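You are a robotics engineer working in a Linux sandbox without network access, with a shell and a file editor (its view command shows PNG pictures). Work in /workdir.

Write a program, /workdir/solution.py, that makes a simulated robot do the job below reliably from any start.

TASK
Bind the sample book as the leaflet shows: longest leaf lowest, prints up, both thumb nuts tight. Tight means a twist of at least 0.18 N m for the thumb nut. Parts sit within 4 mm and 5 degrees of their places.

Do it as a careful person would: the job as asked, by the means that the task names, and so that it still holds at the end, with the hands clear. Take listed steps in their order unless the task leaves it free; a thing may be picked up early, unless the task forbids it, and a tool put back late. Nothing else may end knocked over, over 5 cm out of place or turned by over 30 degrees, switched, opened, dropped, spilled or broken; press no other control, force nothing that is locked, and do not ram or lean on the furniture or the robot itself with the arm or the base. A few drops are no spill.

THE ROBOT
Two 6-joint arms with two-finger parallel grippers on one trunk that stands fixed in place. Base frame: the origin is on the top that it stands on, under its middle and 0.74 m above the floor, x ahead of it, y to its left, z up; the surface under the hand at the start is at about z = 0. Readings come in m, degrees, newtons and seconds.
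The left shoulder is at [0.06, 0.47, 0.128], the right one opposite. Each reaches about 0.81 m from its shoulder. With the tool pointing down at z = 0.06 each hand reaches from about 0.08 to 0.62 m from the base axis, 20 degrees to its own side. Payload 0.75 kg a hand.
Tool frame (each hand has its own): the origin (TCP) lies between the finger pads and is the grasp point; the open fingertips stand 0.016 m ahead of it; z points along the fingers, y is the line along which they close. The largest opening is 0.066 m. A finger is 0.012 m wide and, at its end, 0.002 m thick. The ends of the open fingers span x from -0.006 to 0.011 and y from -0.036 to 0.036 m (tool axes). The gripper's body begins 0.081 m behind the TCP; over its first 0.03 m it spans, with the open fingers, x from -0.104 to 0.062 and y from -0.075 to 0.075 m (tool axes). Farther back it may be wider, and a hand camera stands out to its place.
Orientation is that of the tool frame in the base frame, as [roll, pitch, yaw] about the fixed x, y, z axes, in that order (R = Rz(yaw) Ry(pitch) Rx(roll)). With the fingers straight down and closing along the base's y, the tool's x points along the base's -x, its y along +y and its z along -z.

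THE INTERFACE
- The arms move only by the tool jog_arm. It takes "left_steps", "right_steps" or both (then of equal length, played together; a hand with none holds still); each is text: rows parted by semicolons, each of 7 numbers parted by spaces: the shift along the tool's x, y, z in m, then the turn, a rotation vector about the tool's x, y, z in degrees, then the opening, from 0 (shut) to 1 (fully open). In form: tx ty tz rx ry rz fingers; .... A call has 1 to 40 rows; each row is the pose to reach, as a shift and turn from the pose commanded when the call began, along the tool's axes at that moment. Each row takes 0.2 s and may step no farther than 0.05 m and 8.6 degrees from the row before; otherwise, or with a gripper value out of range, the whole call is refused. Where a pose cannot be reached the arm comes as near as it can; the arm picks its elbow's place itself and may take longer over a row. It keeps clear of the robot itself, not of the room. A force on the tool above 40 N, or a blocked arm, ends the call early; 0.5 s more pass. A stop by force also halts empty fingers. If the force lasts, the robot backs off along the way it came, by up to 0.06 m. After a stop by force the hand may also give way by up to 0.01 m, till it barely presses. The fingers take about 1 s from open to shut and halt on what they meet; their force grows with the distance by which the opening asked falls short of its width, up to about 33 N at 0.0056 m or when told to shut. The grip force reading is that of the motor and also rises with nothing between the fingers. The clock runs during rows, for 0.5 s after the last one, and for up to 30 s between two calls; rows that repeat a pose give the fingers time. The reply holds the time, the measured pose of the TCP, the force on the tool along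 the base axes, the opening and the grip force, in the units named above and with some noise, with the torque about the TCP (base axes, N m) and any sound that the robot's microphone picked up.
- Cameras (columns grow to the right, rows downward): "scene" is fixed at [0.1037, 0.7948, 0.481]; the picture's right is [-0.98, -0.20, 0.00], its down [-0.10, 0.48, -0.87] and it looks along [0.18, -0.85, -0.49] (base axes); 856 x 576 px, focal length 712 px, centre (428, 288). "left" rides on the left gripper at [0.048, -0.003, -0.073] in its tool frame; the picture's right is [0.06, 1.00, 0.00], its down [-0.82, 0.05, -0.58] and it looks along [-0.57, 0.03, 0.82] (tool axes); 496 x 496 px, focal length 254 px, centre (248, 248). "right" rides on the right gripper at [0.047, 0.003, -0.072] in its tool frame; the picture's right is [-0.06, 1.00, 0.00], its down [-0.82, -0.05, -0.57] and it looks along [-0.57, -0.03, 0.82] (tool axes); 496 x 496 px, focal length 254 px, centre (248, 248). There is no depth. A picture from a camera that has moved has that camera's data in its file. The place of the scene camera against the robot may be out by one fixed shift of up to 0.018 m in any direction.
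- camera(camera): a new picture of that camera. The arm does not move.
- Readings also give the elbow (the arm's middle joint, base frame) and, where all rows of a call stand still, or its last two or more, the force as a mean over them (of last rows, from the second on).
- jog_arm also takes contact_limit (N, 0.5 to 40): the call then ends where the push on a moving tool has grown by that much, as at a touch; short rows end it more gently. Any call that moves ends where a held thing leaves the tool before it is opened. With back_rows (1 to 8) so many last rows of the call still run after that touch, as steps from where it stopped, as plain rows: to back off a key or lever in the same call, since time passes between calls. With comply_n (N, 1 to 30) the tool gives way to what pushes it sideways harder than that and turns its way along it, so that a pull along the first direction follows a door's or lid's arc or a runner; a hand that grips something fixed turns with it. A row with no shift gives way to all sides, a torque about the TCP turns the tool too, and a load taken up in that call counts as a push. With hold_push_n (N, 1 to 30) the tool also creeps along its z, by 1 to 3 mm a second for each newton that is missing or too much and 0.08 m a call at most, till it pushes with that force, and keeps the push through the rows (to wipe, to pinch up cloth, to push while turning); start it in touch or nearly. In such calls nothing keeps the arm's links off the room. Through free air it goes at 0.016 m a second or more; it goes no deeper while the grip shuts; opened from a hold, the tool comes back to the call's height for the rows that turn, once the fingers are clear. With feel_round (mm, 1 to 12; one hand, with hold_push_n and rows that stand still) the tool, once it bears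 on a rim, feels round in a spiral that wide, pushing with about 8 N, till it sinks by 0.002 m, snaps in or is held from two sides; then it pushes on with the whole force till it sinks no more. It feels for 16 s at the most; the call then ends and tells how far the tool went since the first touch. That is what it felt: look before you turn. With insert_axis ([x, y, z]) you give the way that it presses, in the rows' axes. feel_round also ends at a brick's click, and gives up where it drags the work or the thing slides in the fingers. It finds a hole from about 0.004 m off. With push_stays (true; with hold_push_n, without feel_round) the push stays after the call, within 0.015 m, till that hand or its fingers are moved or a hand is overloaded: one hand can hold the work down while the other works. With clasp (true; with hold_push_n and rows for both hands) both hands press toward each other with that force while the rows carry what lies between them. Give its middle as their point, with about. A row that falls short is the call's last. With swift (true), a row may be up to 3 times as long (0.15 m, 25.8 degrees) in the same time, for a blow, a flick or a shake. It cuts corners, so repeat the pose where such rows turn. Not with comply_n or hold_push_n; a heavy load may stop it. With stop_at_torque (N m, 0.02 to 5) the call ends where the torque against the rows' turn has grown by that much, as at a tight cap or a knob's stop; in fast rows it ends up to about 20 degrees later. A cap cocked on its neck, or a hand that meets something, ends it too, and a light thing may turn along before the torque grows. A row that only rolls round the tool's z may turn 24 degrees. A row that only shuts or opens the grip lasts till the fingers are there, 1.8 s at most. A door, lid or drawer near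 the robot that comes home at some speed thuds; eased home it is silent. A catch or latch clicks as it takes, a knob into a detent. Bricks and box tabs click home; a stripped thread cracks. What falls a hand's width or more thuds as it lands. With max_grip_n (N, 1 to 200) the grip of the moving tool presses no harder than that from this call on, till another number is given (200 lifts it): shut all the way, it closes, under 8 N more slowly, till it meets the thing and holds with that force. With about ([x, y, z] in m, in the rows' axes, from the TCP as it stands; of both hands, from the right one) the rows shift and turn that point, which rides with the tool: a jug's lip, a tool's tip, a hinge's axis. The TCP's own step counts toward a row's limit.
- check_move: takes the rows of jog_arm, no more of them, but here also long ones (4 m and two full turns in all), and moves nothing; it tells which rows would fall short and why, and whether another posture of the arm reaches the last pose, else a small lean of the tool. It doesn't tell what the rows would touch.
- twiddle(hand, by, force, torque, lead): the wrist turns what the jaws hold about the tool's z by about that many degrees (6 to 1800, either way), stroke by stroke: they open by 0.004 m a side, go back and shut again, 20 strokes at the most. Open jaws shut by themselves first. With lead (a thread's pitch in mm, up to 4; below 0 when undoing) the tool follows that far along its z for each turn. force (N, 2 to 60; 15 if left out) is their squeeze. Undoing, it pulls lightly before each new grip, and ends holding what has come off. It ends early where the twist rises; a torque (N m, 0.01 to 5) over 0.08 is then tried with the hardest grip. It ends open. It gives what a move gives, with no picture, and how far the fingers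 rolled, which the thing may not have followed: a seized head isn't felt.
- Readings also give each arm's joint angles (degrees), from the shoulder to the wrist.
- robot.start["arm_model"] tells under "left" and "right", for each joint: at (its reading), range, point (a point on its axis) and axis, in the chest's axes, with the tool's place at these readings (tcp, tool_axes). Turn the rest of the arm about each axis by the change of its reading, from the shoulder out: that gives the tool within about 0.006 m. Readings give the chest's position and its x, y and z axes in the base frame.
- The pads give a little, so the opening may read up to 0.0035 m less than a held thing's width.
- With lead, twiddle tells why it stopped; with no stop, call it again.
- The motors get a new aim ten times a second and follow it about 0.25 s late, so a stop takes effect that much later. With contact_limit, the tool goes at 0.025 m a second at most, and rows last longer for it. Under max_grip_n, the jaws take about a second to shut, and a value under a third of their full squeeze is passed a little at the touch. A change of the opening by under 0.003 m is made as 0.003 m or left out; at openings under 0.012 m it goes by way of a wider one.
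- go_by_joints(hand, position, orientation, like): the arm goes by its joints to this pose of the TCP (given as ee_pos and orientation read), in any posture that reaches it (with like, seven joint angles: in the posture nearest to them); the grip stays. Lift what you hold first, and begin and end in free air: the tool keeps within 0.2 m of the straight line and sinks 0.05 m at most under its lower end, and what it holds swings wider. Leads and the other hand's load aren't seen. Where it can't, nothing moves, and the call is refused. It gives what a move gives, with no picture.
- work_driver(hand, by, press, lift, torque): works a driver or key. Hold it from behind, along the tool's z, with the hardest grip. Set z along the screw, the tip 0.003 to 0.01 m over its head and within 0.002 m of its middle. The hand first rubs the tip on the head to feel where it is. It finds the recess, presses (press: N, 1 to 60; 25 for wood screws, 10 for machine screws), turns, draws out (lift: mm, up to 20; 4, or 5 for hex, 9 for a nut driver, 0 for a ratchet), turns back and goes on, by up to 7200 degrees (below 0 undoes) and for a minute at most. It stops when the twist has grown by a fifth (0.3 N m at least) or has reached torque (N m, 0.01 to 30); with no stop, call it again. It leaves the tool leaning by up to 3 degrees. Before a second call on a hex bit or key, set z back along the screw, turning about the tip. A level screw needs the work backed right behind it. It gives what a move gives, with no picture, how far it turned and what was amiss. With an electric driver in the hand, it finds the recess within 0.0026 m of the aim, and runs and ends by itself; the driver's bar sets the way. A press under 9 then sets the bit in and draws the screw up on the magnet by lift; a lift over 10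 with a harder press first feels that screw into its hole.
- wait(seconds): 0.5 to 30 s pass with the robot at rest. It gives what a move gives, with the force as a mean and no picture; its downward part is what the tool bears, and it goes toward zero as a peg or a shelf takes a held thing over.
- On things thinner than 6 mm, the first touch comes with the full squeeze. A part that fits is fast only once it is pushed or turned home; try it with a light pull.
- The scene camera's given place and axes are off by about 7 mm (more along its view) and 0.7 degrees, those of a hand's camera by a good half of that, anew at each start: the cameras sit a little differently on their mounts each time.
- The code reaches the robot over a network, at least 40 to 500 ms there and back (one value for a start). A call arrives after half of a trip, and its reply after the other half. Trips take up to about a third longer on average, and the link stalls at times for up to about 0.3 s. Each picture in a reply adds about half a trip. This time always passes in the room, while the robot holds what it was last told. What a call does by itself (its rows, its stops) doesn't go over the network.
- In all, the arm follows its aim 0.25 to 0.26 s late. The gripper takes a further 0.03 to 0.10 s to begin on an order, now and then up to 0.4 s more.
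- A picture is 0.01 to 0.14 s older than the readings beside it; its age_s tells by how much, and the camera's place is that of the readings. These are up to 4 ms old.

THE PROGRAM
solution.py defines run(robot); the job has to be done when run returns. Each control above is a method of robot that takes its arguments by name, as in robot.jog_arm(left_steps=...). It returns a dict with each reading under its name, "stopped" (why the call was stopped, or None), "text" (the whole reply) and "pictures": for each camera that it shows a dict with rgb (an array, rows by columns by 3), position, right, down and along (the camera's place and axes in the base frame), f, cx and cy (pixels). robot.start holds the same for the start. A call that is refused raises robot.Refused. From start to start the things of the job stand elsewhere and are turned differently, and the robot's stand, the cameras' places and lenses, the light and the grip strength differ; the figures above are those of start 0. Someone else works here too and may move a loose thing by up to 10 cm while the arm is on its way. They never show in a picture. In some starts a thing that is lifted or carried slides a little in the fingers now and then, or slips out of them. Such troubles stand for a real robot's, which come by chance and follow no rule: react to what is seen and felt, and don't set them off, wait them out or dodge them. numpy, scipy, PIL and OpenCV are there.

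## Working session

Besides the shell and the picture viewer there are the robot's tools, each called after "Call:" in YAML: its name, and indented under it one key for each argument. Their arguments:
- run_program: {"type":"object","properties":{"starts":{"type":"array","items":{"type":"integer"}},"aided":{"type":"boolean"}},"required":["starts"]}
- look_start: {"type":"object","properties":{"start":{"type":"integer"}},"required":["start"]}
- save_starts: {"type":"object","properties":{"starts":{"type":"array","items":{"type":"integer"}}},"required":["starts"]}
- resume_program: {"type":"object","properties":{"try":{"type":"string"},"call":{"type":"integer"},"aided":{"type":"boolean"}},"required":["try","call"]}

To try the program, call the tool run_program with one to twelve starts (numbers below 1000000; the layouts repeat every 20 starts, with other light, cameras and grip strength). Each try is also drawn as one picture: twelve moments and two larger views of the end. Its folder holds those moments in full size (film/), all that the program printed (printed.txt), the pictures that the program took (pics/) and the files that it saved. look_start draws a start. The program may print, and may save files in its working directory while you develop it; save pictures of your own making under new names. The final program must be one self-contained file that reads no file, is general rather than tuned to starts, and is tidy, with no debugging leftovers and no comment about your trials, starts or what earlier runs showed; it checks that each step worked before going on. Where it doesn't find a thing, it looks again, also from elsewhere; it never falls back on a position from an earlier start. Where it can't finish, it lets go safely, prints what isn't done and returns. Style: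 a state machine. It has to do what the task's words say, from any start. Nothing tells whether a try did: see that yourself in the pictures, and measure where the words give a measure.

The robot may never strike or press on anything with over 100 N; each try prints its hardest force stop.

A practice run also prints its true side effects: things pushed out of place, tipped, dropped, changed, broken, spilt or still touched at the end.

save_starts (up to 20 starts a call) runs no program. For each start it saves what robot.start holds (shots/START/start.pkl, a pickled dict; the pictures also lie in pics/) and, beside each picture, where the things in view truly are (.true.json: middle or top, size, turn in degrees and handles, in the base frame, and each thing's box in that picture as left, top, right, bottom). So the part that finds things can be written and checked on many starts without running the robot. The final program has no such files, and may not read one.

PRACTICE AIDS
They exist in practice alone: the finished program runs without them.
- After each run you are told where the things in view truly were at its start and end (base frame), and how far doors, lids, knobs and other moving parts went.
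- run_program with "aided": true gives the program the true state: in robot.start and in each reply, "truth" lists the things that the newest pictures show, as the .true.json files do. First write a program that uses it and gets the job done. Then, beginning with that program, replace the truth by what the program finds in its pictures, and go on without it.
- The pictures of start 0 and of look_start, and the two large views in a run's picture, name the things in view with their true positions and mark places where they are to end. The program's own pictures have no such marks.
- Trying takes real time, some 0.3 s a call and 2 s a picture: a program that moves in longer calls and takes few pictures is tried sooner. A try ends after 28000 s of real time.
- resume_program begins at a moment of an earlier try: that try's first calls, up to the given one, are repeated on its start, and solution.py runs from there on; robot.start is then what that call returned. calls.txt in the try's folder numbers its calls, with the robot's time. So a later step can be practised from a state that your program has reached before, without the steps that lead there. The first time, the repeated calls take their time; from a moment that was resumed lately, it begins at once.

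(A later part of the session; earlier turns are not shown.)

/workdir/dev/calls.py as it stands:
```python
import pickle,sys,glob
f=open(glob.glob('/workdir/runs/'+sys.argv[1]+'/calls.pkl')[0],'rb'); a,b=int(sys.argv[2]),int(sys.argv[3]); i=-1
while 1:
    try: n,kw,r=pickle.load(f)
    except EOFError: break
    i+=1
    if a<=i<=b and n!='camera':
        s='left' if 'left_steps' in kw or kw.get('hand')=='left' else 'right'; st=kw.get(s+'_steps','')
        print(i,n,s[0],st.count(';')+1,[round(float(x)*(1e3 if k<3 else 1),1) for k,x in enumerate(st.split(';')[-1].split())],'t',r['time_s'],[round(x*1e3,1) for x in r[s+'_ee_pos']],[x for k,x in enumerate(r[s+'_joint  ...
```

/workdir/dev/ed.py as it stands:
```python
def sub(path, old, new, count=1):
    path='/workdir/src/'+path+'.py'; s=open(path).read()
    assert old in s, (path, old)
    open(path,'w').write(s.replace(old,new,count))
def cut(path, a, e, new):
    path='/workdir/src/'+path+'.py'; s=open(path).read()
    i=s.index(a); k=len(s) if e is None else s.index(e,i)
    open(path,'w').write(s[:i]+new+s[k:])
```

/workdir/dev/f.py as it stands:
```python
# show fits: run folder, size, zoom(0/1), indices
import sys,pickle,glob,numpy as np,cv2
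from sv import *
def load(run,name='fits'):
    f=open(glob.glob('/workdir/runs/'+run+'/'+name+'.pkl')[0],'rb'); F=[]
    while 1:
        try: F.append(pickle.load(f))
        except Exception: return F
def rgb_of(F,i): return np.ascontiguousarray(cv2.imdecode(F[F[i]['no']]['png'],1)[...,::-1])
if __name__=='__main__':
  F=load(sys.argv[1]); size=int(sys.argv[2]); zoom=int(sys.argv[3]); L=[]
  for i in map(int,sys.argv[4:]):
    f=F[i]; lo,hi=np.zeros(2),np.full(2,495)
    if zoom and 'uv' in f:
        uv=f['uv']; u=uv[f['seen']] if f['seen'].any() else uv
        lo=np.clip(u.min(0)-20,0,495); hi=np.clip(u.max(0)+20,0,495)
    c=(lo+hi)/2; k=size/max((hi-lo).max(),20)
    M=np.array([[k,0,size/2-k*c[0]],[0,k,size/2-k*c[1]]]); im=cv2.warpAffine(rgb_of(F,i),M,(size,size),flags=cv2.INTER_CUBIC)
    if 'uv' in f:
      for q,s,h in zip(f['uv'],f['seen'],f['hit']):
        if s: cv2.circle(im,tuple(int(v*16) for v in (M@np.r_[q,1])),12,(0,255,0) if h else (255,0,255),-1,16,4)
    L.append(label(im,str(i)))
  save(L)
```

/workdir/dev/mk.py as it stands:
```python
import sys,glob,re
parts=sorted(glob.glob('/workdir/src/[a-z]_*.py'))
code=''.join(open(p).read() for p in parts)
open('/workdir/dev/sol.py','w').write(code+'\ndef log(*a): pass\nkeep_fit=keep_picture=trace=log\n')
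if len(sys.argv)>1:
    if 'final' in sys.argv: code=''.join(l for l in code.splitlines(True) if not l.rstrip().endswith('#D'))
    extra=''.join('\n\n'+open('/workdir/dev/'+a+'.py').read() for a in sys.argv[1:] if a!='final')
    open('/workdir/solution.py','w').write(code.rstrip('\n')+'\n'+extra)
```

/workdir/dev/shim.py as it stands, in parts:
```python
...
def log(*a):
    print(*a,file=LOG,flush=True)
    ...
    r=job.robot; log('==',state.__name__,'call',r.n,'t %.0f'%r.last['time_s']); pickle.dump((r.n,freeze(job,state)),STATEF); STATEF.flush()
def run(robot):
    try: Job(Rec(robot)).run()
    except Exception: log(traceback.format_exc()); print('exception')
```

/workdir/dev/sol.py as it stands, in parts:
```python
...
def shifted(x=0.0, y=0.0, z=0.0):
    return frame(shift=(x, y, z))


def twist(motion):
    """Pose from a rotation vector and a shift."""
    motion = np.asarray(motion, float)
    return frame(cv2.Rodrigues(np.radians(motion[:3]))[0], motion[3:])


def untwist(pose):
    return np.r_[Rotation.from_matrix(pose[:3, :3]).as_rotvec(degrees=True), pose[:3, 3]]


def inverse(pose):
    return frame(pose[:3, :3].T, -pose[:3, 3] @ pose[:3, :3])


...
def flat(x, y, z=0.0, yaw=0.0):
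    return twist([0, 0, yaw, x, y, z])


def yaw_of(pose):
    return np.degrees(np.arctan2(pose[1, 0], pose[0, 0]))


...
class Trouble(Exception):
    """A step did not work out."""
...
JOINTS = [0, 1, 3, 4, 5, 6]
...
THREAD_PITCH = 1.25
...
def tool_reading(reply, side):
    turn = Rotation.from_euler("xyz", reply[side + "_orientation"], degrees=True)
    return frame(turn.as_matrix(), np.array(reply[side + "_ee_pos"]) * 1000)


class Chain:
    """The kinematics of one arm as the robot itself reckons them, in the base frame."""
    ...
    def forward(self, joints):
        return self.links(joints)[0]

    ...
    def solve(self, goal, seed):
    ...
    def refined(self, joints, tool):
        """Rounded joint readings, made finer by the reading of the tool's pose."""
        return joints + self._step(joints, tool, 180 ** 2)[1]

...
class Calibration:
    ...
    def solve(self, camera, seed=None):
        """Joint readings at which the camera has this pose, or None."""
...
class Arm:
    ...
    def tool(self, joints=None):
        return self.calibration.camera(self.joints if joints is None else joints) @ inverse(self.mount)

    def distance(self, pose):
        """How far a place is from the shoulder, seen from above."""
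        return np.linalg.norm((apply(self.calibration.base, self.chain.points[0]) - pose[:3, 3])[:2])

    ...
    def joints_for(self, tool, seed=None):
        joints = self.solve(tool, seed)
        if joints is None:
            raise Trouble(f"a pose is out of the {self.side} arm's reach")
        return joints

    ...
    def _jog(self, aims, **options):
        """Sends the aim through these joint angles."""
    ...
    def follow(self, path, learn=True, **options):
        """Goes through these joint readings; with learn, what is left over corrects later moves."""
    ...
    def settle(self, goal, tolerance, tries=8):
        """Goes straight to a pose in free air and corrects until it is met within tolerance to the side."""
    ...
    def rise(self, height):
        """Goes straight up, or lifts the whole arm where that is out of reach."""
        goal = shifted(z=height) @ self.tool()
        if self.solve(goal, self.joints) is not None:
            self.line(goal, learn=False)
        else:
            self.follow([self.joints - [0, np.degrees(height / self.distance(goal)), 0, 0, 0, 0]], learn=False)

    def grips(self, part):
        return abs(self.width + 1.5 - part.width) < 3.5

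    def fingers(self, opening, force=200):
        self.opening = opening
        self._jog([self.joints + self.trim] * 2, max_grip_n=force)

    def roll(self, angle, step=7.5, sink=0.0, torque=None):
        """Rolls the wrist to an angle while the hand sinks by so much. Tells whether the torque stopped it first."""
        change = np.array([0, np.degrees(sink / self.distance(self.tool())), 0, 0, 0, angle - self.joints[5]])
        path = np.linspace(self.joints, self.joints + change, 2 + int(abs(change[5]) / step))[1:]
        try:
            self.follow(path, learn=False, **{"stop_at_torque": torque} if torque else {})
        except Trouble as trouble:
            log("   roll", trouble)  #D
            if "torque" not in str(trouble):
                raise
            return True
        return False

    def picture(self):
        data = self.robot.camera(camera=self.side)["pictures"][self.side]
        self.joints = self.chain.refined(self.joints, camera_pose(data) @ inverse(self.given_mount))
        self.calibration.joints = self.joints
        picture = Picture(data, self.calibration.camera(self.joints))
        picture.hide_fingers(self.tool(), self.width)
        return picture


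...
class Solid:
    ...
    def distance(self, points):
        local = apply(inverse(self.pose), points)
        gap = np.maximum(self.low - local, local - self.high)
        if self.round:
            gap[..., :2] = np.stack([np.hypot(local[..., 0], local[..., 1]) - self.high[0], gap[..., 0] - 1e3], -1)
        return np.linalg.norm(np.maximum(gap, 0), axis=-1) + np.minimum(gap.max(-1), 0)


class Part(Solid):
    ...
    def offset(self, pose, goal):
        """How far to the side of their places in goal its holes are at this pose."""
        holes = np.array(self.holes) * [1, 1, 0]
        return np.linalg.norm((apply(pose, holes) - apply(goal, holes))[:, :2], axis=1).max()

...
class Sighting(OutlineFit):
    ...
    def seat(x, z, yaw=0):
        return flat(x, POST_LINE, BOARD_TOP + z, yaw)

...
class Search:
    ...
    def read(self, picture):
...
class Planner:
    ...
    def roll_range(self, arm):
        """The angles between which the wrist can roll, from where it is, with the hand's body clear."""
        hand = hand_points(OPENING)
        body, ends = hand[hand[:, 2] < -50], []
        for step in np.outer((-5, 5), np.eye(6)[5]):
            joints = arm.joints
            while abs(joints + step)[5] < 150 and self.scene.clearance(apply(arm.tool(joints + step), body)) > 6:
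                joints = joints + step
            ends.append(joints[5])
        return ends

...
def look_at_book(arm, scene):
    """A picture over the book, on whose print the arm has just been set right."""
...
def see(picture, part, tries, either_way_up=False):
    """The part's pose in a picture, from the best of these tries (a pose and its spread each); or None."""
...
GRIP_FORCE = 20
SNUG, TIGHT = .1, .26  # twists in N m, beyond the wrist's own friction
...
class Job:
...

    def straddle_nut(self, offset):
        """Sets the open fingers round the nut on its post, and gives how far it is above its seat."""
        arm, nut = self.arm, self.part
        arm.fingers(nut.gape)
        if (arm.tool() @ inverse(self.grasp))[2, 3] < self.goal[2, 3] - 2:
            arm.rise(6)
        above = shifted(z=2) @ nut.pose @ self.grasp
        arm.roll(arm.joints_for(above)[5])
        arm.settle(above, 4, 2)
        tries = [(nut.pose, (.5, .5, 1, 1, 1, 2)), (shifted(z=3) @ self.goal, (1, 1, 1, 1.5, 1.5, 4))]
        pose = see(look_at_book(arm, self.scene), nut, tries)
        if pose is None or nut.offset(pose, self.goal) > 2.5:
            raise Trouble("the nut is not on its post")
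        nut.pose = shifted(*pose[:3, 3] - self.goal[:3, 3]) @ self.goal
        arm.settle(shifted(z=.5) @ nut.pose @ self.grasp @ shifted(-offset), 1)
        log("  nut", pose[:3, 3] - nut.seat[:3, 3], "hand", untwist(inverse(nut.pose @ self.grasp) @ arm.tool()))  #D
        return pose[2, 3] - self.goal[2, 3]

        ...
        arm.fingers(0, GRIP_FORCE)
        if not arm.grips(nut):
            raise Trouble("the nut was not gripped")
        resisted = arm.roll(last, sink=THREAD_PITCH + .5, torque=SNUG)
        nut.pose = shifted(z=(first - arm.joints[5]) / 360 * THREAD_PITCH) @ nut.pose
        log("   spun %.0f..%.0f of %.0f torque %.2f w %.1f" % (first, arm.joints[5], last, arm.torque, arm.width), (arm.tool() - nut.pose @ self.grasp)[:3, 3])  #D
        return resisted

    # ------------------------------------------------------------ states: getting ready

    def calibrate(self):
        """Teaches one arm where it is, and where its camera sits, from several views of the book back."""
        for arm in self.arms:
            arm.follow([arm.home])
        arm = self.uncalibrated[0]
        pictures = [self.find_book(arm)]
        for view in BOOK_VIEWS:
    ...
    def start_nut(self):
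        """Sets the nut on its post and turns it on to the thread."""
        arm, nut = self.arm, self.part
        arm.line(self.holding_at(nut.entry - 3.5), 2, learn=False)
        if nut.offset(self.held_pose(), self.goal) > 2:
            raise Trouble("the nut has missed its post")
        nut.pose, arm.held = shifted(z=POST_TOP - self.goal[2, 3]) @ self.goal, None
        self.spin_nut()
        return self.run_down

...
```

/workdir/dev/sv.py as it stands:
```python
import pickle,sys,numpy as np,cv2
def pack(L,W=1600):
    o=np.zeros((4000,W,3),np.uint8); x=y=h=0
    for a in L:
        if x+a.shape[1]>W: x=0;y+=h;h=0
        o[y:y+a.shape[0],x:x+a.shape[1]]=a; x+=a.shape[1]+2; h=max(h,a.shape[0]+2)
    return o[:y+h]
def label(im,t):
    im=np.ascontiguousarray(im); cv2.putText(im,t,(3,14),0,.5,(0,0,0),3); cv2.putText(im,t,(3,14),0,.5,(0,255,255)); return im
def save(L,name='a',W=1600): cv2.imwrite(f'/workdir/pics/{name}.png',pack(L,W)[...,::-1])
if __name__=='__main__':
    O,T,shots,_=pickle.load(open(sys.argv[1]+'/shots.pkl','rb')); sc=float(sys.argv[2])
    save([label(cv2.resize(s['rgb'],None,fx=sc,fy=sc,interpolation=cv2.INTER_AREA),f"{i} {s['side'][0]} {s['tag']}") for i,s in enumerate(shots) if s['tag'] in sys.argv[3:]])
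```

```bash
cd /workdir/runs; sed -n '/def start_nut/,/def finish/p' ../dev/src018/i_job.py; for r in 017_* 018_start4[67] 018_start53 018_start58; do echo $r; n=$(grep -n "PLAN nut" $r/log.txt | head -1 | cut -d: -f1); tail -n +$n $r/log.txt | grep "PLAN nut\|twiddle\|  nut \|start_nut" | cut -c1-130 | head -14; done
```

```text
    def start_nut(self):
        """Sets the nut on its post and turns it on to the thread."""
        arm, nut = self.arm, self.part
        arm.line(self.holding_at(nut.entry - 3.5), 2, learn=False)
        if nut.offset(self.held_pose(), self.goal) > 2:
            raise Trouble("the nut has missed its post")
        nut.pose, arm.held = shifted(z=POST_TOP - 1 - self.goal[2, 3]) @ self.goal, None
        arm.twiddle(by=300, force=12, torque=TIGHT)
        return self.run_down

    def run_down(self):
        """Spins the nut down its post until it meets the bar."""
        arm, nut = self.arm, self.part
        stopped = False
        for _ in range(8):
            if self.straddle_nut(1) < 2 and stopped:
                return self.tighten
            rolled, stopped = arm.twiddle(by=800, force=12, torque=TIGHT)
            nut.pose = shifted(z=-rolled / 360 * THREAD_PITCH) @ nut.pose
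        raise Trouble("the nut does not run down")

    def tighten(self):
        """Turns the nut with the hardest grip until it bears the twist without giving way."""
        arm, nut = self.arm, self.part
        for _ in range(5):
            self.straddle_nut(2.5)
            rolled, why = arm.twiddle(by=40, force=60, torque=TIGHT)
            if "torque asked for" in why and rolled < 25:
                arm.fingers(nut.gape)
                arm.rise(30)
                nut.placed = True
                return self.choose
        raise Trouble("the nut does not get tight")

    def finish(self):
017_start41
017_start50
018_start46
PLAN nut right yaw 0 tilt 30 [153.02 121.5    1.31] 30 [175. -25.   0.] 90
PLAN nut right yaw 0 tilt 0 [175. -25.   0.] -135 [ 43. -92.  49.] 180
== start_nut call 462 t 802
   twiddle {'by': 300, 'force': 12, 'torque': 0.25} 300.0 4 None w 39.6
  nut [0.28 0.38 6.98] hand [ 0.12 -0.2   0.07 -1.96 -0.75 -0.12]
   twiddle {'by': 800, 'force': 12, 'torque': 0.25} 800.0 6 None w 65.5
  nut [0.18 0.05 4.18] hand [ 0.16  0.3   0.24  0.46 -1.1  -0.23]
   twiddle {'by': 800, 'force': 12, 'torque': 0.25} 640.0 5 None w 65.5
  nut [0.08 0.08 2.14] hand [-0.02  0.12 -0.03 -0.89  1.96 -0.06]
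   twiddle {'by': 800, 'force': 12, 'torque': 0.25} 538.0 7 the force on the tool passed its limit at 40 N (the readings are from 
  nut [0.28 0.45 0.95] hand [-0.17 -0.13 -0.17 -0.87 -0.03 -0.42]
  nut [0.29 0.38 1.07] hand [-0.38 -0.45  0.04 -5.16  1.49 -2.42]
   twiddle {'by': 40, 'force': 60, 'torque': 0.25} 7.0 2 the twist at the wrist rose to the torque asked for w 60.8
PLAN nut right yaw 0 tilt 0 [ 176.1  -111.82    0.25] -150 [-43. -92.  49.] 180
018_start47
PLAN nut left yaw 0 tilt 30 [112.52  72.29   0.88] -105 [ 125. -100.    0.] -90
PLAN nut right yaw 0 tilt 0 [ 125. -100.    0.] -165 [ 43. -92.  49.] 180
PLAN nut right yaw 0 tilt 10 [ 177.81 -104.6     4.76] -30 [125. -75.   0.] 135
PLAN nut right yaw 0 tilt 0 [125. -75.   0.] -135 [ 43. -92.  49.] 180
== start_nut call 464 t 781
   twiddle {'by': 300, 'force': 12, 'torque': 0.25} 300.0 4 None w 66.0
  nut [-0.12  0.36  7.44] hand [-0.27 -0.12  0.04 -1.45  0.18 -0.15]
   twiddle {'by': 800, 'force': 12, 'torque': 0.25} 655.0 6 None w 65.8
  nut [-0.01  0.44  5.09] hand [-0.13 -0.09  0.1  -0.68 -0.11  0.05]
   twiddle {'by': 800, 'force': 12, 'torque': 0.25} 280.0 4 None w 65.6
  nut [-0.03  0.43  3.98] hand [-0.18 -0.1   0.15 -1.92  1.2  -1.96]
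   twiddle {'by': 800, 'force': 12, 'torque': 0.25} 461.0 5 None w 66.0
  nut [0.14 0.16 2.01] hand [-0.15 -0.02 -0.24 -0.99  0.59 -0.3 ]
   twiddle {'by': 800, 'force': 12, 'torque': 0.25} 393.0 5 the twist at the wrist rose to the torque asked for w 66.0
018_start53
PLAN nut left yaw 0 tilt 0 [120.88 120.66   0.06] 135 [125. -25.   0.] 135
PLAN nut right yaw 0 tilt 0 [125. -25.   0.] -120 [ 43. -92.  49.] 180
== start_nut call 412 t 666
   twiddle {'by': 300, 'force': 12, 'torque': 0.25} 300.0 5 None w 66.0
  nut [-0.21  0.01  7.16] hand [ 0.02  0.03 -0.02 -0.66 -0.38 -0.3 ]
   twiddle {'by': 800, 'force': 12, 'torque': 0.25} 800.0 6 None w 65.5
  nut [-0.06 -0.23  4.33] hand [-0.07  0.06  0.15 -0.22  0.83  0.07]
   twiddle {'by': 800, 'force': 12, 'torque': 0.25} 800.0 6 None w 39.6
  nut [-0.64  0.07  1.76] hand [ 0.2  -0.02 -0.08 -1.33  0.05 -0.06]
   twiddle {'by': 800, 'force': 12, 'torque': 0.25} 233.0 4 the twist at the wrist rose to the torque asked for w 65.8
  nut [0.14 0.39 1.02] hand [-0.14 -0.29 -0.16 -1.69  1.16 -1.77]
  nut [-0.02  0.35  1.16] hand [-0.05 -0.2   0.05 -3.04 -0.12 -0.59]
   twiddle {'by': 40, 'force': 60, 'torque': 0.25} 0.0 2 the twist at the wrist rose to the torque asked for w 41.3
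PLAN nut right yaw 0 tilt 0 [ 201.1  -301.96    0.08] -90 [-43. -92.  49.] 180
018_start58
PLAN nut left yaw 0 tilt 0 [207.83  87.97   0.44] 90 [ 43. -92.  49.] 180
== start_nut call 416 t 714
   twiddle {'by': 300, 'force': 12, 'torque': 0.25} 223.0 5 the arm has no room for the strokes w 25.5
  nut [-0.34  0.44  7.71] hand [-0.86  0.11  0.26 -0.34  1.81  6.5 ]
   twiddle {'by': 800, 'force': 12, 'torque': 0.25} 237.0 4 the force on the tool changed by as much as was asked; the commanded p
  nut [-0.41  0.35  7.09] hand [ 0.15 -0.17 -0.46 -2.06 -0.11  2.65]
   twiddle {'by': 800, 'force': 12, 'torque': 0.25} 296.0 5 the twist at the wrist rose to the torque asked for w 39.9tail: invalid number of lines: ‘+’
tail: invalid number of lines: ‘+’
```

```bash
cd /workdir/dev; export OMP_NUM_THREADS=1 OPENBLAS_NUM_THREADS=1; cat > j1.py <<'E'
from ut import *
from f import load
def series(run):
    C=load(run,'calls'); start=C[0][2]; out={}
    for side in('left','right'):
        ch=Chain(start['arm_model'][side],np.array(start['chest position'])); q=ch.refined(np.array(start[side+'_joint angles'])[JOINTS],tool_reading(start,side)); aim=q.copy(); R=[]
        for n,(name,kw,r) in enumerate(C[1:],1):
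            if name=='twiddle' and kw['hand']==side: q=aim=np.array(r[side+'_joint angles'])[JOINTS]; R.append(None)
            if name!='jog_arm' or side+'_steps' not in kw: continue
            P=ch.forward(aim); a=aim
            for row in kw[side+'_steps'].split(';'):
                v=np.array(row.split(),float); b=ch.solve(P@twist(np.r_[v[3:6],v[:3]*1e3]),a); a=a if b is None else b
            q2=ch.refined(np.array(r[side+'_joint angles'])[JOINTS],tool_reading(r,side))
            if r['stopped']: aim=q2; R.append(None)
            else: R.append(dict(n=n,a0=aim,a=a,q0=q,q=q2,load=ch.load(q2),w=r[side+'_gripper_width'],ff=r[side+'_finger_force'])); aim=a
            q=q2
        out[side]=R
    return out
if __name__=='__main__':
  for run in sys.argv[1:]:
    for side,R in series(run).items():
        rows=[[] for _ in range(6)]
        for A,B in zip(R,R[1:]):
            if A is None or B is None or np.abs(B['q']-A['q'])[:5].max()>3: continue
            for j in range(6):
                da,db=(X['q'][j]-X['q0'][j] for X in(A,B))
                if da*db<0 and min(abs(da),abs(db))>.12 and abs(db)<3: rows[j].append((np.sign(db)*((B['a']-B['q'])[j]-(A['a']-A['q'])[j])/2,abs(B['load'][j]),B['q'][2]))
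        s=''
        for j in range(6):
            X=np.array(rows[j]).reshape(-1,3); s+=' | %d: %.2f±%.2f n%d'%(j,np.median(X[:,0]) if len(X) else 0,X[:,0].std() if len(X) else 0,len(X))
        print(run,side,s)
        X=np.array(rows[2]); print('     elbow by angle',[(lo,round(float(np.median(X[(X[:,2]>=lo)&(X[:,2]<lo+20),0])),2),int(((X[:,2]>=lo)&(X[:,2]<lo+20)).sum())) for lo in range(20,130,20) if ((X[:,2]>=lo)&(X[:,2]<lo+20)).sum()>2])
E
python3 j1.py 022_start58 018_start46 018_start47 018_start53 018_start58 018_start49
```

```text
022_start58 left  | 0: 0.06±0.07 n23 | 1: 0.77±0.27 n48 | 2: 0.05±0.21 n286 | 3: -0.04±0.08 n29 | 4: -0.11±0.16 n333 | 5: 0.02±0.10 n28
     elbow by angle [(20, 0.25, 6), (40, 0.05, 279)]
022_start58 right  | 0: 0.14±0.16 n3 | 1: 0.66±0.45 n7 | 2: 0.23±0.13 n7 | 3: 0.03±0.05 n6 | 4: -0.02±0.14 n20 | 5: 0.01±0.12 n10
     elbow by angle [(80, 0.23, 5)]
018_start46 left  | 0: -0.05±0.06 n2 | 1: 0.89±0.12 n14 | 2: 0.31±0.18 n14 | 3: 0.12±0.11 n11 | 4: 0.10±0.22 n19 | 5: -0.03±0.22 n7
     elbow by angle [(40, 0.29, 13)]
018_start46 right  | 0: 0.09±0.08 n11 | 1: 0.65±0.16 n47 | 2: 0.36±0.13 n61 | 3: 0.12±0.07 n37 | 4: 0.17±0.18 n37 | 5: 0.04±0.12 n22
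     elbow by angle [(60, 0.4, 6), (80, 0.33, 26), (100, 0.37, 16), (120, 0.38, 11)]
018_start47 left  | 0: 0.11±0.08 n7 | 1: 0.81±0.28 n14 | 2: 0.32±0.17 n17 | 3: 0.13±0.10 n14 | 4: 0.14±0.18 n14 | 5: 0.15±0.12 n8
     elbow by angle [(40, 0.34, 10), (60, 0.32, 5)]
018_start47 right  | 0: 0.15±0.02 n7 | 1: 0.78±0.28 n43 | 2: 0.32±0.14 n45 | 3: 0.09±0.07 n24 | 4: 0.09±0.13 n56 | 5: 0.06±0.12 n17
     elbow by angle [(40, 0.25, 17), (60, 0.33, 10), (80, 0.39, 18)]
018_start53 left  | 0: 0.13±0.05 n3 | 1: 0.82±0.17 n7 | 2: 0.29±0.15 n21 | 3: 0.11±0.10 n17 | 4: -0.00±0.14 n18 | 5: 0.00±0.10 n14
     elbow by angle [(40, 0.09, 5), (80, 0.3, 14)]
018_start53 right  | 0: 0.17±0.08 n5 | 1: 0.75±0.18 n24 | 2: 0.34±0.17 n29 | 3: 0.11±0.08 n18 | 4: 0.11±0.16 n31 | 5: 0.04±0.14 n16
     elbow by angle [(40, 0.22, 8), (80, 0.36, 21)]
018_start58 left  | 0: 0.09±0.05 n14 | 1: 0.88±0.12 n12 | 2: 0.26±0.23 n31 | 3: 0.17±0.24 n13 | 4: 0.04±0.14 n31 | 5: -0.06±0.24 n17
     elbow by angle [(40, 0.2, 18), (80, 0.45, 8)]
018_start58 right  | 0: 0.00±0.00 n0 | 1: 0.75±0.34 n10 | 2: 0.40±0.02 n2 | 3: 0.10±0.04 n8 | 4: 0.10±0.17 n8 | 5: 0.00±0.20 n4
     elbow by angle []
018_start49 left  | 0: 0.13±0.04 n5 | 1: 0.77±0.13 n18 | 2: 0.31±0.16 n21 | 3: 0.06±0.12 n19 | 4: 0.17±0.14 n15 | 5: 0.03±0.17 n6
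     elbow by angle [(40, 0.27, 8), (60, 0.35, 10), (120, 0.26, 3)]
018_start49 right  | 0: 0.09±0.05 n6 | 1: 0.57±0.24 n20 | 2: 0.38±0.05 n7 | 3: 0.07±0.09 n14 | 4: 0.08±0.11 n16 | 5: -0.08±0.12 n17
     elbow by angle [(100, 0.42, 5)]
```

```bash
cd /workdir/dev; python3 calls.py 022_start58 703 712 | sed 's/\[".*//' | cut -c1-200; python3 calls.py 022_start58 774 795 | sed 's/\[".*//'| cut -c1-200; python3 - <<'E'
from f import load
C=load('022_start58','calls')
for i in (708,776,793): print(i,C[i][2]['text'].replace('\n',' | ')[:900]); print()
E
```

```text
703 jog_arm r 1 [0.4, -0.8, 3.5, -0.0, 0.0, 0.3, 0.0] t 1296.9 [247.8, -62.0, 80.6] [65.3, 21.8, 88.6, -0.1, 69.3, -8.0] [1.1, 1.5, 1.8] 0.0252 20.1 None 
704 jog_arm r 2 [0.3, -0.6, -11.3, 0.3, -1.1, -0.2, 0.0] t 1297.9 [247.4, -62.8, 79.5] [65.3, 21.8, 88.8, -0.1, 69.3, -8.0] [1.9, 4.9, -1.5] 0.0252 20.2 None 
706 jog_arm r 6 [0.8, 0.8, 17.5, 0.1, 0.9, -0.3, 0.0] t 1300.0 [247.3, -63.3, 77.1] [65.4, 21.5, 89.7, -0.4, 68.0, -7.9] [0.5, -1.3, 11.6] 0.0252 20.5 None 
708 jog_arm r 20 [-2.1, -0.9, -11.1, 1.4, -0.3, -140.0, 0.0] t 1304.1 [263.2, -69.4, 77.4] [63.7, 21.5, 89.7, -1.6, 67.7, -104.9] [-0.5, -0.7, 0.2] 0.0 14.6 stopped in row 15 (right hand): the held th
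709 jog_arm r 2 [-4.5, 3.1, -1.1, 0.4, -0.1, -0.1, 0.7] t 1305.0 [260.2, -72.0, 73.5] [64.0, 21.3, 90.8, -1.7, 67.0, -104.4] [2.4, 4.2, -0.4] 0.0479 0.0 None 
710 jog_arm r 3 [-1.4, 0.8, -17.3, 0.6, 0.3, 0.2, 0.7] t 1306.2 [257.0, -74.4, 86.3] [64.2, 19.5, 91.0, -1.5, 68.2, -104.2] [0.7, 0.7, -3.5] 0.0479 0.0 None 
711 jog_arm r 17 [-16.3, -6.5, 7.1, -3.1, -0.5, 95.4, 0.7] t 1310.2 [242.6, -65.2, 89.9] [65.5, 20.3, 89.0, 0.3, 70.4, -7.9] [-1.2, -4.6, -0.2] 0.0479 0.0 None 
774 jog_arm r 19 [-0.2, -0.2, -0.0, 0.1, -0.1, -140.1, 0.7] t 1470.5 [247.2, -60.6, 70.4] [65.2, 22.7, 89.1, 0.4, 67.8, -148.8] [0.2, 0.3, 0.1] 0.0479 0.1 None 
775 jog_arm r 2 [-0.5, -0.6, 0.1, 0.1, -0.1, 0.1, 0.0] t 1471.5 [249.2, -60.9, 70.2] [65.0, 22.7, 89.2, 0.3, 67.7, -148.8] [0.8, 2.5, -0.2] 0.0252 20.0 None 
776 jog_arm r 40 [0.6, 2.1, 7.6, -0.1, -0.9, -72.0, 0.0] t 1481.7 [248.4, -60.8, 69.3] [65.1, 22.9, 89.1, 0.5, 67.7, 129.6] [-0.8, -1.8, 0.6] 0.0252 20.2 stopped in row 40 (right hand): the torque gre
777 jog_arm r 2 [0.8, -0.1, -2.4, -0.2, 0.4, -0.1, 0.7] t 1482.7 [248.4, -60.5, 69.3] [65.1, 22.9, 89.1, 0.5, 67.7, 128.5] [1.2, 2.1, -0.4] 0.0483 0.1 None 
778 jog_arm r 20 [0.5, 0.1, -0.0, -0.2, -0.0, -138.3, 0.7] t 1487.2 [247.4, -60.1, 69.3] [65.1, 22.9, 89.1, 0.8, 67.7, -10.0] [-0.5, 0.3, -0.4] 0.0483 0.1 None 
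779 jog_arm r 2 [3.1, 0.6, -5.3, 0.5, -0.0, -0.1, 0.7] t 1488.2 [247.6, -61.1, 71.4] [65.3, 22.5, 89.3, 0.2, 67.8, -9.6] [3.6, 4.8, -0.3] 0.0483 0.0 None 
780 jog_arm r 2 [-3.6, -3.1, 8.2, -0.2, 0.4, 1.4, 0.7] t 1489.1 [248.3, -61.4, 70.9] [65.2, 22.6, 89.2, 0.2, 67.8, -9.0] [-1.2, -4.0, -0.1] 0.0483 0.0 None 
782 jog_arm r 2 [0.9, 1.5, 3.6, -0.0, 0.2, 0.1, 0.7] t 1490.5 [248.5, -59.6, 69.5] [65.2, 22.8, 89.2, 0.3, 67.3, -8.8] [-1.1, -1.6, -0.4] 0.0483 0.1 None 
783 jog_arm r 2 [-0.6, 0.2, -5.9, -0.0, -0.7, -0.3, 0.7] t 1491.4 [248.0, -60.2, 69.0] [65.2, 22.8, 89.2, 0.3, 67.5, -8.8] [0.1, -2.1, -1.2] 0.0483 0.1 None 
784 jog_arm r 1 [0.7, 0.3, 0.4, -0.0, 0.2, 0.4, 0.7] t 1492.2 [248.1, -59.9, 69.0] [65.2, 22.8, 89.2, 0.3, 67.4, -8.4] [1.1, 2.4, 0.3] 0.0483 0.1 None 
785 jog_arm r 2 [1.2, -2.2, -7.5, 0.3, -0.4, 0.0, 0.7] t 1493.1 [247.4, -61.8, 69.2] [65.2, 22.8, 89.2, 0.3, 68.1, -8.4] [0.9, 2.6, -1.4] 0.0483 0.1 None 
786 jog_arm r 2 [-2.1, 0.7, -0.7, 0.1, -0.6, -0.2, 0.7] t 1494.1 [248.3, -62.4, 69.7] [65.2, 22.8, 89.2, 0.1, 68.1, -8.4] [-0.1, 1.1, -1.5] 0.0483 0.0 None 
788 jog_arm r 2 [-3.1, 1.2, 10.8, -0.2, 0.9, -0.1, 0.7] t 1495.4 [250.1, -58.7, 70.5] [65.2, 23.1, 88.5, 0.1, 67.9, -8.4] [-1.3, -4.4, -1.4] 0.0483 0.0 None 
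789 jog_arm r 2 [5.2, 0.8, -1.2, -0.0, 0.5, -0.0, 0.7] t 1496.3 [249.4, -59.9, 67.8] [65.2, 23.2, 89.0, 0.1, 67.6, -8.4] [0.6, 3.0, 0.1] 0.0483 0.1 None 
790 jog_arm r 2 [-5.0, -0.4, -10.6, 0.2, -1.5, -0.0, 0.7] t 1497.3 [249.3, -60.2, 69.0] [65.2, 23.0, 89.0, 0.1, 67.8, -8.4] [0.4, 1.1, -2.2] 0.0483 0.1 None 
791 jog_arm r 2 [3.2, -1.1, 8.3, -0.1, 1.0, 0.2, 0.7] t 1498.3 [249.1, -60.2, 69.0] [65.2, 23.0, 89.0, 0.2, 67.8, -8.4] [-0.4, -0.3, 0.0] 0.0483 0.1 None 
792 jog_arm r 2 [0.0, 0.2, 0.0, -0.1, 0.0, 0.0, 0.0] t 1499.8 [248.8, -60.0, 69.0] [65.2, 23.0, 89.0, 0.2, 67.8, -8.4] [-0.1, -0.5, 0.9] 0.0252 19.9 None 
793 jog_arm r 37 [0.0, 0.1, 0.0, 0.0, 0.0, 90.2, 0.0] t 1502.2 [248.7, -60.1, 68.9] [65.3, 23.0, 89.0, 0.1, 67.8, 1.2] [-1.0, -0.8, 0.2] 0.0252 20.0 stopped in row 6 (right hand): the torque grew by t
794 jog_arm r 2 [-0.8, 0.1, -2.6, -0.1, -0.4, 1.1, 0.7] t 1503.2 [248.7, -60.1, 68.9] [65.3, 23.0, 89.0, 0.1, 67.8, 1.7] [0.7, -1.1, -0.3] 0.0483 0.0 None 
795 jog_arm r 4 [-2.0, 0.2, -37.9, -0.0, -0.9, 0.5, 0.7] t 1504.5 [248.6, -59.9, 98.3] [65.3, 21.0, 86.2, 0.1, 72.4, 1.9] [0.3, 0.1, -1.3] 0.0483 0.1 None 
708 time_s: 1304.1 | left_ee_pos: [0.2579, 0.4431, 0.2506] | left_orientation: [-178.7, 0.2, -179.9] | left_ft_force: [0.7, -0.3, -0.3] | left_wrist_torque: [-0.05, 0.0, 0.01] | left_gripper_width: 0.0473 | left_finger_force: 0.1 | left_joint angles: [6.5, -30.2, 0.0, 113.9, 1.3, 96.0, 6.7] | left_elbow: [-0.039, 0.481, 0.4172] | right_ee_pos: [0.2632, -0.0694, 0.0774] | right_orientation: [-179.3, -1.7, -10.9] | right_ft_force: [-0.5, -0.7, 0.2] | right_wrist_torque: [0.03, -0.08, 0.05] | right_gripper_width: 0.0 | right_finger_force: 14.6 | right_joint angles: [63.7, 21.5, 0.0, 89.7, -1.6, 67.7, -104.9] | right_elbow: [0.133, -0.322, 0.385] | right joints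 allow a turn about the tool's z of: [280.0, -70.0] | chest position: [-0.0001, -0.0001, 0.128] | chest axes: [[1.0, 0.0, 0.0], [0.0, 1.0, 0.0], [0.0, 0.0, 1.0]] | stops so far: 1, the hardest at 40 N | stopped in row 15 (right hand): the 

776 time_s: 1481.7 | left_ee_pos: [0.2579, 0.4431, 0.2506] | left_orientation: [-178.7, 0.2, -179.9] | left_ft_force: [-0.5, 0.8, 0.4] | left_wrist_torque: [-0.01, 0.01, -0.02] | left_gripper_width: 0.0473 | left_finger_force: 0.0 | left_joint angles: [6.5, -30.2, 0.0, 113.9, 1.3, 96.0, 6.7] | left_elbow: [-0.039, 0.481, 0.4172] | right_ee_pos: [0.2484, -0.0608, 0.0693] | right_orientation: [-179.9, -0.5, 115.3] | right_ft_force: [-0.8, -1.8, 0.6] | right_wrist_torque: [0.01, -0.08, -0.14] | right_gripper_width: 0.0252 | right_finger_force: 20.2 | right_joint angles: [65.1, 22.9, 0.0, 89.1, 0.5, 67.7, 129.6] | right_elbow: [0.1319, -0.3151, 0.3812] | right joints allow a turn about the tool's z of: [40.0, -300.0] | chest position: [-0.0001, -0.0001, 0.128] | chest axes: [[1.0, 0.0, 0.0], [0.0, 1.0, 0.0], [0.0, 0.0, 1.0]] | stops so far: 1, the hardest at 40 N | stopped in row 40 (right hand)

793 time_s: 1502.2 | left_ee_pos: [0.2579, 0.4431, 0.2506] | left_orientation: [-178.7, 0.2, -179.9] | left_ft_force: [-0.1, -0.3, -0.5] | left_wrist_torque: [-0.02, -0.02, -0.02] | left_gripper_width: 0.0473 | left_finger_force: 0.0 | left_joint angles: [6.5, -30.2, 0.0, 113.9, 1.3, 96.0, 6.7] | left_elbow: [-0.039, 0.481, 0.4172] | right_ee_pos: [0.2487, -0.0601, 0.0689] | right_orientation: [179.9, 0.3, -116.0] | right_ft_force: [-1.0, -0.8, 0.2] | right_wrist_torque: [0.05, -0.02, -0.07] | right_gripper_width: 0.0252 | right_finger_force: 20.0 | right_joint angles: [65.3, 23.0, 0.0, 89.0, 0.1, 67.8, 1.2] | right_elbow: [0.1321, -0.3139, 0.381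] | right joints allow a turn about the tool's z of: [170.0, -170.0] | chest position: [-0.0001, -0.0001, 0.128] | chest axes: [[1.0, 0.0, 0.0], [0.0, 1.0, 0.0], [0.0, 0.0, 1.0]] | stops so far: 1, the hardest at 40 N | stopped in row 6 (right hand):
```

```bash
cd /workdir/dev; export OMP_NUM_THREADS=1 OPENBLAS_NUM_THREADS=1; python3 - <<'E'
from ed import *
cut('b_arm','    def roll(self','    def picture','''    def wrist(self, joints=None):
        """The roll of the wrist, counted the way that screws a nut on."""
        return -self.sign * (self.joints if joints is None else joints)[5]

    def roll(self, angle, step=7.5, sink=0.0, torque=None):
        """Rolls the wrist to an angle while the hand sinks by so much. Tells whether the torque stopped it first."""
        end = self.joints + [0, np.degrees(sink / self.distance(self.tool())), 0, 0, 0, 0]
        end[5] = -self.sign * angle
        path = np.linspace(self.joints, end, 2 + int(abs(angle - self.wrist()) / step))[1:]
        try:
            self.follow(path, learn=False, **{"stop_at_torque": torque} if torque else {})
        except Trouble as trouble:
            if "torque grew" not in str(trouble):
                raise
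            return True
        return False

''')
sub('g_plan','''            ends.append(joints[5])
        return ends''','''            ends.append(arm.wrist(joints))
        return sorted(ends)''')
cut('i_job','    def straddle_nut','    # ------------------------------------------------------------ states: getting','''    def round_nut(self, height, offset=0.0):
        """The tool's pose, rolled as it is now, with the nut on its post so far along the pads."""
        turn = yaw_of(self.arm.tool()) - yaw_of(self.part.pose @ self.grasp)
        return self.part.pose @ flat(0, 0, height, turn) @ self.grasp @ shifted(-offset)

    def look_at_nut(self):
        """Opens the fingers round the nut on its post, and gives how far it is above its seat."""
        arm, nut = self.arm, self.part
        arm.fingers(nut.gape)
        arm.settle(self.round_nut(4), 4, 2)
        arm.roll(arm.wrist(arm.joints_for(nut.pose @ self.grasp)))
        tries = [(nut.pose, (.5, .5, 1, 1, 1, 2)), (shifted(z=3) @ self.goal, (1, 1, 1, 1.5, 1.5, 4))]
        pose = see(look_at_book(arm, self.scene), nut, tries)
        if pose is None or nut.offset(pose, self.goal) > 2.5:
            raise Trouble("the nut is not on its post")
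        nut.pose = shifted(*pose[:3, 3] - self.goal[:3, 3]) @ self.goal
        log("  nut", pose[:3, 3] - nut.seat[:3, 3], "hand", untwist(inverse(nut.pose @ self.grasp) @ arm.tool()))  #D
        return pose[2, 3] - self.goal[2, 3]

    def grip_nut(self, stroke, offset, force):
        """Grips the nut on its post so that the wrist has room for a stroke, and gives the angle at its end."""
        arm, nut = self.arm, self.part
        first, last = self.planner.roll_range(arm)
        arm.roll(np.clip(last - stroke, first, arm.wrist()))
        for _ in range(4):
            arm.settle(self.round_nut(0, offset), 1, 5)
            arm.fingers(0, force)
            along, _, deep = (inverse(self.round_nut(0, offset)) @ arm.tool())[:3, 3]
            log("   gripped at %.0f along %.1f deep %.1f w %.1f" % (arm.wrist(), along, deep, arm.width))  #D
            if arm.grips(nut) and abs(along) < 2 and abs(deep) < 2.5:
                return min(last, arm.wrist() + stroke)
            arm.fingers(nut.gape)
        raise Trouble("the nut was not gripped")

    def spin_nut(self, angle):
        """Turns the gripped nut, pressing lightly, and tells whether it met resistance."""
        arm, nut = self.arm, self.part
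        start, gap = arm.wrist(), nut.pose[2, 3] - self.goal[2, 3]
        resisted = arm.roll(angle, sink=THREAD_PITCH + gap / 4, torque=SNUG)
        nut.pose = shifted(z=(start - arm.wrist()) / 360 * THREAD_PITCH) @ nut.pose
        log("   spun %.0f..%.0f of %.0f torque %.2f w %.1f" % (start, arm.wrist(), angle, arm.torque, arm.width), (arm.tool() - nut.pose @ self.grasp)[:3, 3])  #D
        return resisted

''')
cut('i_job','''        self.spin_nut()
        return self.run_down''','    def finish','''        self.spin_nut(self.planner.roll_range(arm)[1])
        return self.run_down

    def run_down(self):
        """Spins the nut down its post until it meets the bar."""
        resisted = False
        for _ in range(16):
            if self.look_at_nut() < 2.5 and resisted:
                return self.tighten
            resisted = self.spin_nut(self.grip_nut(300, 1.2, GRIP_FORCE))
        raise Trouble("the nut does not run down")

    def tighten(self):
        """Turns the nut slowly with the hardest grip until it bears the twist."""
        arm, nut = self.arm, self.part
        for _ in range(4):
            end = self.grip_nut(90, 2, 200)
            start = arm.wrist()  #D
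            resisted = arm.roll(end, step=2.5, torque=TIGHT)
            log("   tightened %.1f torque %.2f w %.1f" % (arm.wrist() - start, arm.torque, arm.width), resisted, (arm.tool() - nut.pose @ self.grasp)[:3, 3])  #D
            tight = resisted and arm.grips(nut) and abs((self.round_nut(0) - arm.tool())[2, 3]) < 3
            probe(arm)  #D
            if self.look_at_nut() < 2.5 and tight:
                arm.rise(30)
                nut.placed = True
                return self.choose
        raise Trouble("the nut does not get tight")

''')
s=open('shim.py').read()
s=s.replace('def run(robot):','''def probe(arm):
    q=arm.joints.copy(); w=arm.wrist(); out=[]
    for k in (0,1,2,3,4,5,6,7,8,10,12,14):
        a=q+arm.trim; a[5]-=arm.sign*k
        try: arm._jog([a]*3)
        except Trouble as e: out.append(str(e)); break
        out.append('%d:%.1f/%.2f'%(k,arm.wrist()-w,arm.torque))
        if abs(arm.torque)>.4: break
    log('   probe',*out)
def run(robot):''')
open('shim.py','w').write(s)
E
sed -i 's/keep_fit=keep_picture=trace=log/keep_fit=keep_picture=trace=probe=log/' mk.py; python3 mk.py shim; python3 -c "import sol"; cat > lg.sh <<'E'
#!/bin/bash
# lg.sh RUN pattern [n]: log from the first match on, short
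f=$(ls /workdir/runs/$1/log.txt); n=$(grep -n "$2" $f | head -1 | cut -d: -f1)
tail -n +$n $f | grep -v "^   print\|^   fit\|^== \|   miss" | sed 's/STOPPED call \([0-9]*\) stopped in row \([0-9]*\) (.* hand): /STOP \1 r\2 /; s/; the commanded.*//; s/  */ /g' | cut -c1-${4:-150} | head -${3:-60}
E
chmod +x lg.sh
```

```text
(no output)
```

Call:
run_program:
  starts: [58]

```text
start 58: the program ran to its end; ended at 1257 s after 713 calls; force stops 0; side effects: none; picture: runs/023_start58/film.png
truly, at the start (base frame, m): blue wave leaf middle [0.321, 0.324, 0.016], turned -93.0 degrees; red fern leaf middle [0.16, -0.235, 0.016], turned -90.0 degrees; green grass leaf middle [0.16, 0.309, 0.016], turned 91.0 degrees; purple vine leaf middle [0.336, -0.264, 0.016], turned -92.0 degrees; yellow lozenge leaf middle [0.241, 0.281, 0.016], turned -92.0 degrees; grey scroll leaf middle [0.248, -0.339, 0.016], turned -88.0 degrees; pink blossom leaf middle [0.25, -0.188, 0.016], turned 92.0 degrees; cream title leaf middle [0.245, 0.411, 0.016], turned -90.0 degrees; binding bar middle [0.326, 0.009, 0.005], turned -17.0 degrees; spacer collar middle [0.405, -0.004, 0.012], turned 166.0 degrees; spacer collar middle [0.312, 0.098, 0.012], turned -137.0 degrees; thumb nut middle [0.413, 0.119, 0.007], turned 8.0 degrees; thumb nut middle [0.51, -0.252, 0.007], turned 107.0 degrees; sample book leaflet middle [0.549, 0.004, 0.133], turned -92.0 degrees; sample book back middle [0.205, 0.03, 0.028], turned -90.0 degrees
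truly, at the end (base frame, m): blue wave leaf middle [0.206, 0.03, 0.015], turned -91.0 degrees; red fern leaf middle [0.202, 0.021, 0.018], turned -89.0 degrees; green grass leaf middle [0.203, 0.012, 0.021], turned -89.0 degrees; purple vine leaf middle [0.205, 0.003, 0.024], turned -91.0 degrees; yellow lozenge leaf middle [0.205, -0.006, 0.027], turned -90.0 degrees; grey scroll leaf middle [0.206, -0.015, 0.03], turned -91.0 degrees; pink blossom leaf middle [0.206, -0.024, 0.033], turned -91.0 degrees; cream title leaf middle [0.206, -0.033, 0.036], turned -91.0 degrees; binding bar middle [0.204, -0.063, 0.044], turned -91.0 degrees; spacer collar middle [0.161, -0.062, 0.026], turned 20.0 degrees; spacer collar middle [0.247, -0.062, 0.026], turned 66.0 degrees; thumb nut middle [0.161, -0.061, 0.056], turned 113.0 degrees; thumb nut middle [0.247, -0.062, 0.056], turned 113.0 degrees
While in tighten: the nut does not get tight
The book is bound.
```

```bash
cd /workdir/dev; ./lg.sh 023_start58 "PLAN nut left" 130 170 | grep -v "^ at \|grip width"
```

```text
PLAN nut left yaw 0 tilt 0 [175. 0. 0.] 105 [ 43. -92. 49.] 75
 spun 37..146 of 147 torque 0.04 w 25.2 [ 0.5 -0.19 -0.53]
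 nut [0.36 0.42 7.81] hand [ 0.02 -0.49 0.17 -1.44 1.07 -4.12]
 gripped at -148 along 0.6 deep 0.4 w 26.9
 spun -148..146 of 147 torque 0.03 w 26.9 [-1.24 0.13 -0.68]
 nut [0.32 0.55 6.98] hand [ 0.22 -0.33 -0.19 -1.2 1.83 -3.28]
 gripped at -148 along 1.4 deep -0.7 w 25.5
 spun -148..146 of 146 torque 0.00 w 25.2 [ 0.01 -0.19 0.67]
 nut [0.4 0.35 5.77] hand [ 0.2 -0.44 -0.11 0.03 0.78 -7.13]
 gripped at -148 along -0.4 deep 2.1 w 26.9
 spun -148..146 of 146 torque 0.05 w 26.9 [-2.05 0.56 -2.29]
 nut [0.32 0.36 4.79] hand [ 0.13 0.01 -0.21 -0.25 1.29 -3.96]
 gripped at -148 along 0.5 deep 0.9 w 25.2
 spun -148..146 of 146 torque 0.08 w 25.2 [-1.2 0.54 -0.86]
 nut [0.2 0.35 3.61] hand [ 0.11 0.03 -0.19 1.06 1.01 -5.6 ]
 gripped at -149 along -0.0 deep 0.3 w 26.9
 spun -149..146 of 146 torque 0.04 w 26.9 [-0.68 0.71 -0.74]
 nut [0.34 0.45 2.86] hand [ 0.32 -0.45 -0.13 -0.89 0.34 -5.86]
 gripped at -149 along 1.1 deep -2.2 w 25.2
 spun -149..146 of 146 torque 0.04 w 25.2 [-0.18 -0.27 2.45]
 nut [0.36 0.33 1.58] hand [ 0.35 -0.48 -0.33 -0.73 -0.09 -5.56]
 gripped at -149 along -0.3 deep -1.0 w 26.9
 STOP 454 r33 the torque grew by the amount asked
 spun -149..76 of 146 torque -0.09 w 27.3 [-1.07 0.11 1.03]
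 nut [0.22 0.48 1.03] hand [-0.35 -0.51 -0.25 -0.81 1.27 -4.93]
 gripped at 36 along 1.6 deep 3.1 w 26.9
 gripped at 36 along -0.2 deep -0.5 w 26.9
 STOP 471 r12 the torque grew by the amount asked
 tightened 26.0 torque -0.02 w 25.2 True [-2.41 -2.06 0.62]
 probe 0:-0.0/0.07 1:0.1/0.20 2:0.3/0.28 3:1.3/0.30 4:2.2/0.35 5:3.1/0.33 6:4.0/0.33 7:4.9/0.33 8:6.0/0.41
 nut [0.22 0.46 1.04] hand [ 0.06 0.29 0.02 0.39 1.21 -0.47]
PLAN nut left yaw 0 tilt 0 [208.09 88.38 1.16] 90 [-43. -92. 49.] 105
 STOP 507 r13 the torque grew by the amount asked
 spun -2..72 of 83 torque -0.01 w 25.2 [ 0.02 -0.26 0.81]
 nut [-0.31 0.2 7.43] hand [ 0.07 0.1 0.41 0.58 -0.24 -1.45]
 gripped at -146 along -1.8 deep 1.2 w 26.2
 STOP 519 r29 the torque grew by the amount asked
 spun -146..37 of 78 torque -0.06 w 25.2 [-1.01 -0.37 -1.47]
 nut [-0.63 0.7 7.32] hand [ 0.16 -0.82 0.2 -2.49 -0.22 -3.44]
 gripped at -146 along -1.1 deep 1.2 w 25.2
 spun -146..78 of 78 torque 0.05 w 25.2 [-1.59 -0.53 -1.01]
 nut [-0.59 0.7 6.48] hand [ 0.23 -0.36 0.31 -1.07 -0.75 -4.69]
 gripped at -146 along 0.8 deep -0.1 w 25.2
 spun -146..78 of 78 torque 0.04 w 25.2 [ 1.14 -0.54 -0.18]
 nut [-0.25 0.35 5.46] hand [-0.17 -0.32 0.04 0.47 -0.66 -1.57]
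 gripped at -147 along 0.2 deep 0.1 w 25.2
 spun -147..77 of 77 torque 0.01 w 25.2 [-1.26 -0.13 0.04]
 nut [-0.5 0.49 4.85] hand [ 0.11 -0.56 -0.13 -1.22 0.76 -4.76]
 gripped at -147 along -0.1 deep 0.1 w 25.2
 spun -147..77 of 78 torque 0.06 w 25.2 [-1.07 -0.31 -0.15]
 nut [-0.36 0.34 3.73] hand [-0.07 -0.15 0.06 -0.44 0.59 -3.22]
 gripped at -147 along -0.1 deep 1.1 w 25.2
 spun -147..77 of 78 torque 0.01 w 25.2 [-1.07 0.2 -1.33]
 nut [-0.45 0.53 3.21] hand [ 0.02 -0.2 -0.01 -0.93 0.7 -3.29]
 gripped at -147 along 0.4 deep -1.3 w 25.2
 spun -147..82 of 83 torque 0.08 w 25.2 [-0.71 0.25 1.4 ]
 nut [-0.5 0.56 2.5 ] hand [ 0.2 0.15 0.07 0.17 0.2 -3.75]
 gripped at -147 along 0.7 deep -0.0 w 25.2
 STOP 584 r13 the torque grew by the amount asked
 spun -147..-81 of 78 torque -0.01 w 25.2 [ 1.42 -0.16 0.1 ]
 nut [-0.29 0.55 2.39] hand [ 0.3 0.17 0.3 0.01 -3.28 -5.71]
 gripped at -12 along 0.5 deep -0.4 w 26.9
 tightened 89.5 torque 0.04 w 26.9 False [-0.3 -0.65 0.25]
 probe 0:0.0/-0.03 1:0.6/0.06 2:1.3/0.04 3:2.3/0.03 4:3.4/0.02 5:4.5/0.04 6:5.1/0.05 7:6.2/0.05 8:7.2/0.04 10:9.4/0.05 12:11.2/0.02 14:13.7/0.03
 nut [-0.47 0.57 1.89] hand [ 0.17 -0.1 -0.2 0.6 0.22 -2.07]
 gripped at -13 along 0.9 deep 1.0 w 25.9
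 tightened 89.4 torque 0.05 w 25.5 False [-0.04 -0.59 -1.48]
 probe 0:-0.1/0.06 1:0.4/0.03 2:1.5/0.06 3:2.3/0.01 4:3.5/0.04 5:4.0/0.04 6:5.1/0.06 7:6.3/0.07 8:7.5/0.06 10:9.3/0.05 12:11.5/0.07 14:13.3/0.04
 nut [-0.33 0.51 1.54] hand [ 0.07 -0.02 -0.43 1.6 0.39 -7.31]
 gripped at -13 along -0.6 deep -0.1 w 26.2
 tightened 89.5 torque 0.05 w 25.2 False [-2.82 -2.13 -0.49]
 probe 0:0.1/0.03 1:0.1/0.03 2:1.0/0.09 3:2.3/0.07 4:3.2/0.05 5:4.2/0.05 6:5.1/0.00 7:6.0/0.05 8:7.4/0.04 10:9.4/0.05 12:11.2/0.07 14:13.1/0.05
 nut [-0.31 0.52 1.35] hand [-0.08 0.05 -0.1 0.78 0.05 -2.81]
 gripped at -13 along -0.8 deep -0.6 w 26.9
 tightened 89.6 torque 0.03 w 25.9 False [-3.01 -2.04 0.53]
 probe 0:0.0/-0.02 1:0.4/0.01 2:1.7/-0.07 3:2.8/-0.01 4:3.3/0.10 5:4.0/0.12 6:5.3/0.05 7:5.9/0.10 8:6.7/0.14 10:8.6/0.14 12:10.6/0.13 14:12.4/0.18
 nut [-0.27 0.69 1.27] hand [ 0.33 -0.09 -0.09 -0.2 -0.34 -3.73]
TROUBLE tighten the nut does not get tight [48.300000000000004, 37.400000000000006]
 seat [0.16 0.07 0. 0.4 0.19 0.84]
 nut [-0.32 0.49 0.92] hand [ 0.01 0.17 -0.23 0.51 0.18 -2.38]
 gripped at -147 along 0.3 deep -0.6 w 26.6
 STOP 688 r3 the torque grew by the amount asked
 spun -147..-134 of 82 torque -0.14 w 25.2 [-0.44 0.55 0.62]
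 nut [-0.51 0.69 1.19] hand [ 0.35 0.01 -0.87 -0.99 0.26 -2.33]
 gripped at -9 along 0.0 deep -1.0 w 26.2
 STOP 696 r9 the torque grew by the amount asked
 tightened 15.9 torque -0.07 w 25.2 True [ 0.3 -2. 0.75]
 probe 0:-0.0/-0.01 1:0.1/0.16 2:0.3/0.30 3:1.0/0.32 4:2.1/0.31 5:2.6/0.34 6:3.6/0.37 7:4.5/0.40 8:5.3/0.39 10:7.2/0.45
 nut [-0.68 0.76 1.07] hand [-0.02 0.11 0.26 -0.23 0.27 -3.35]
```

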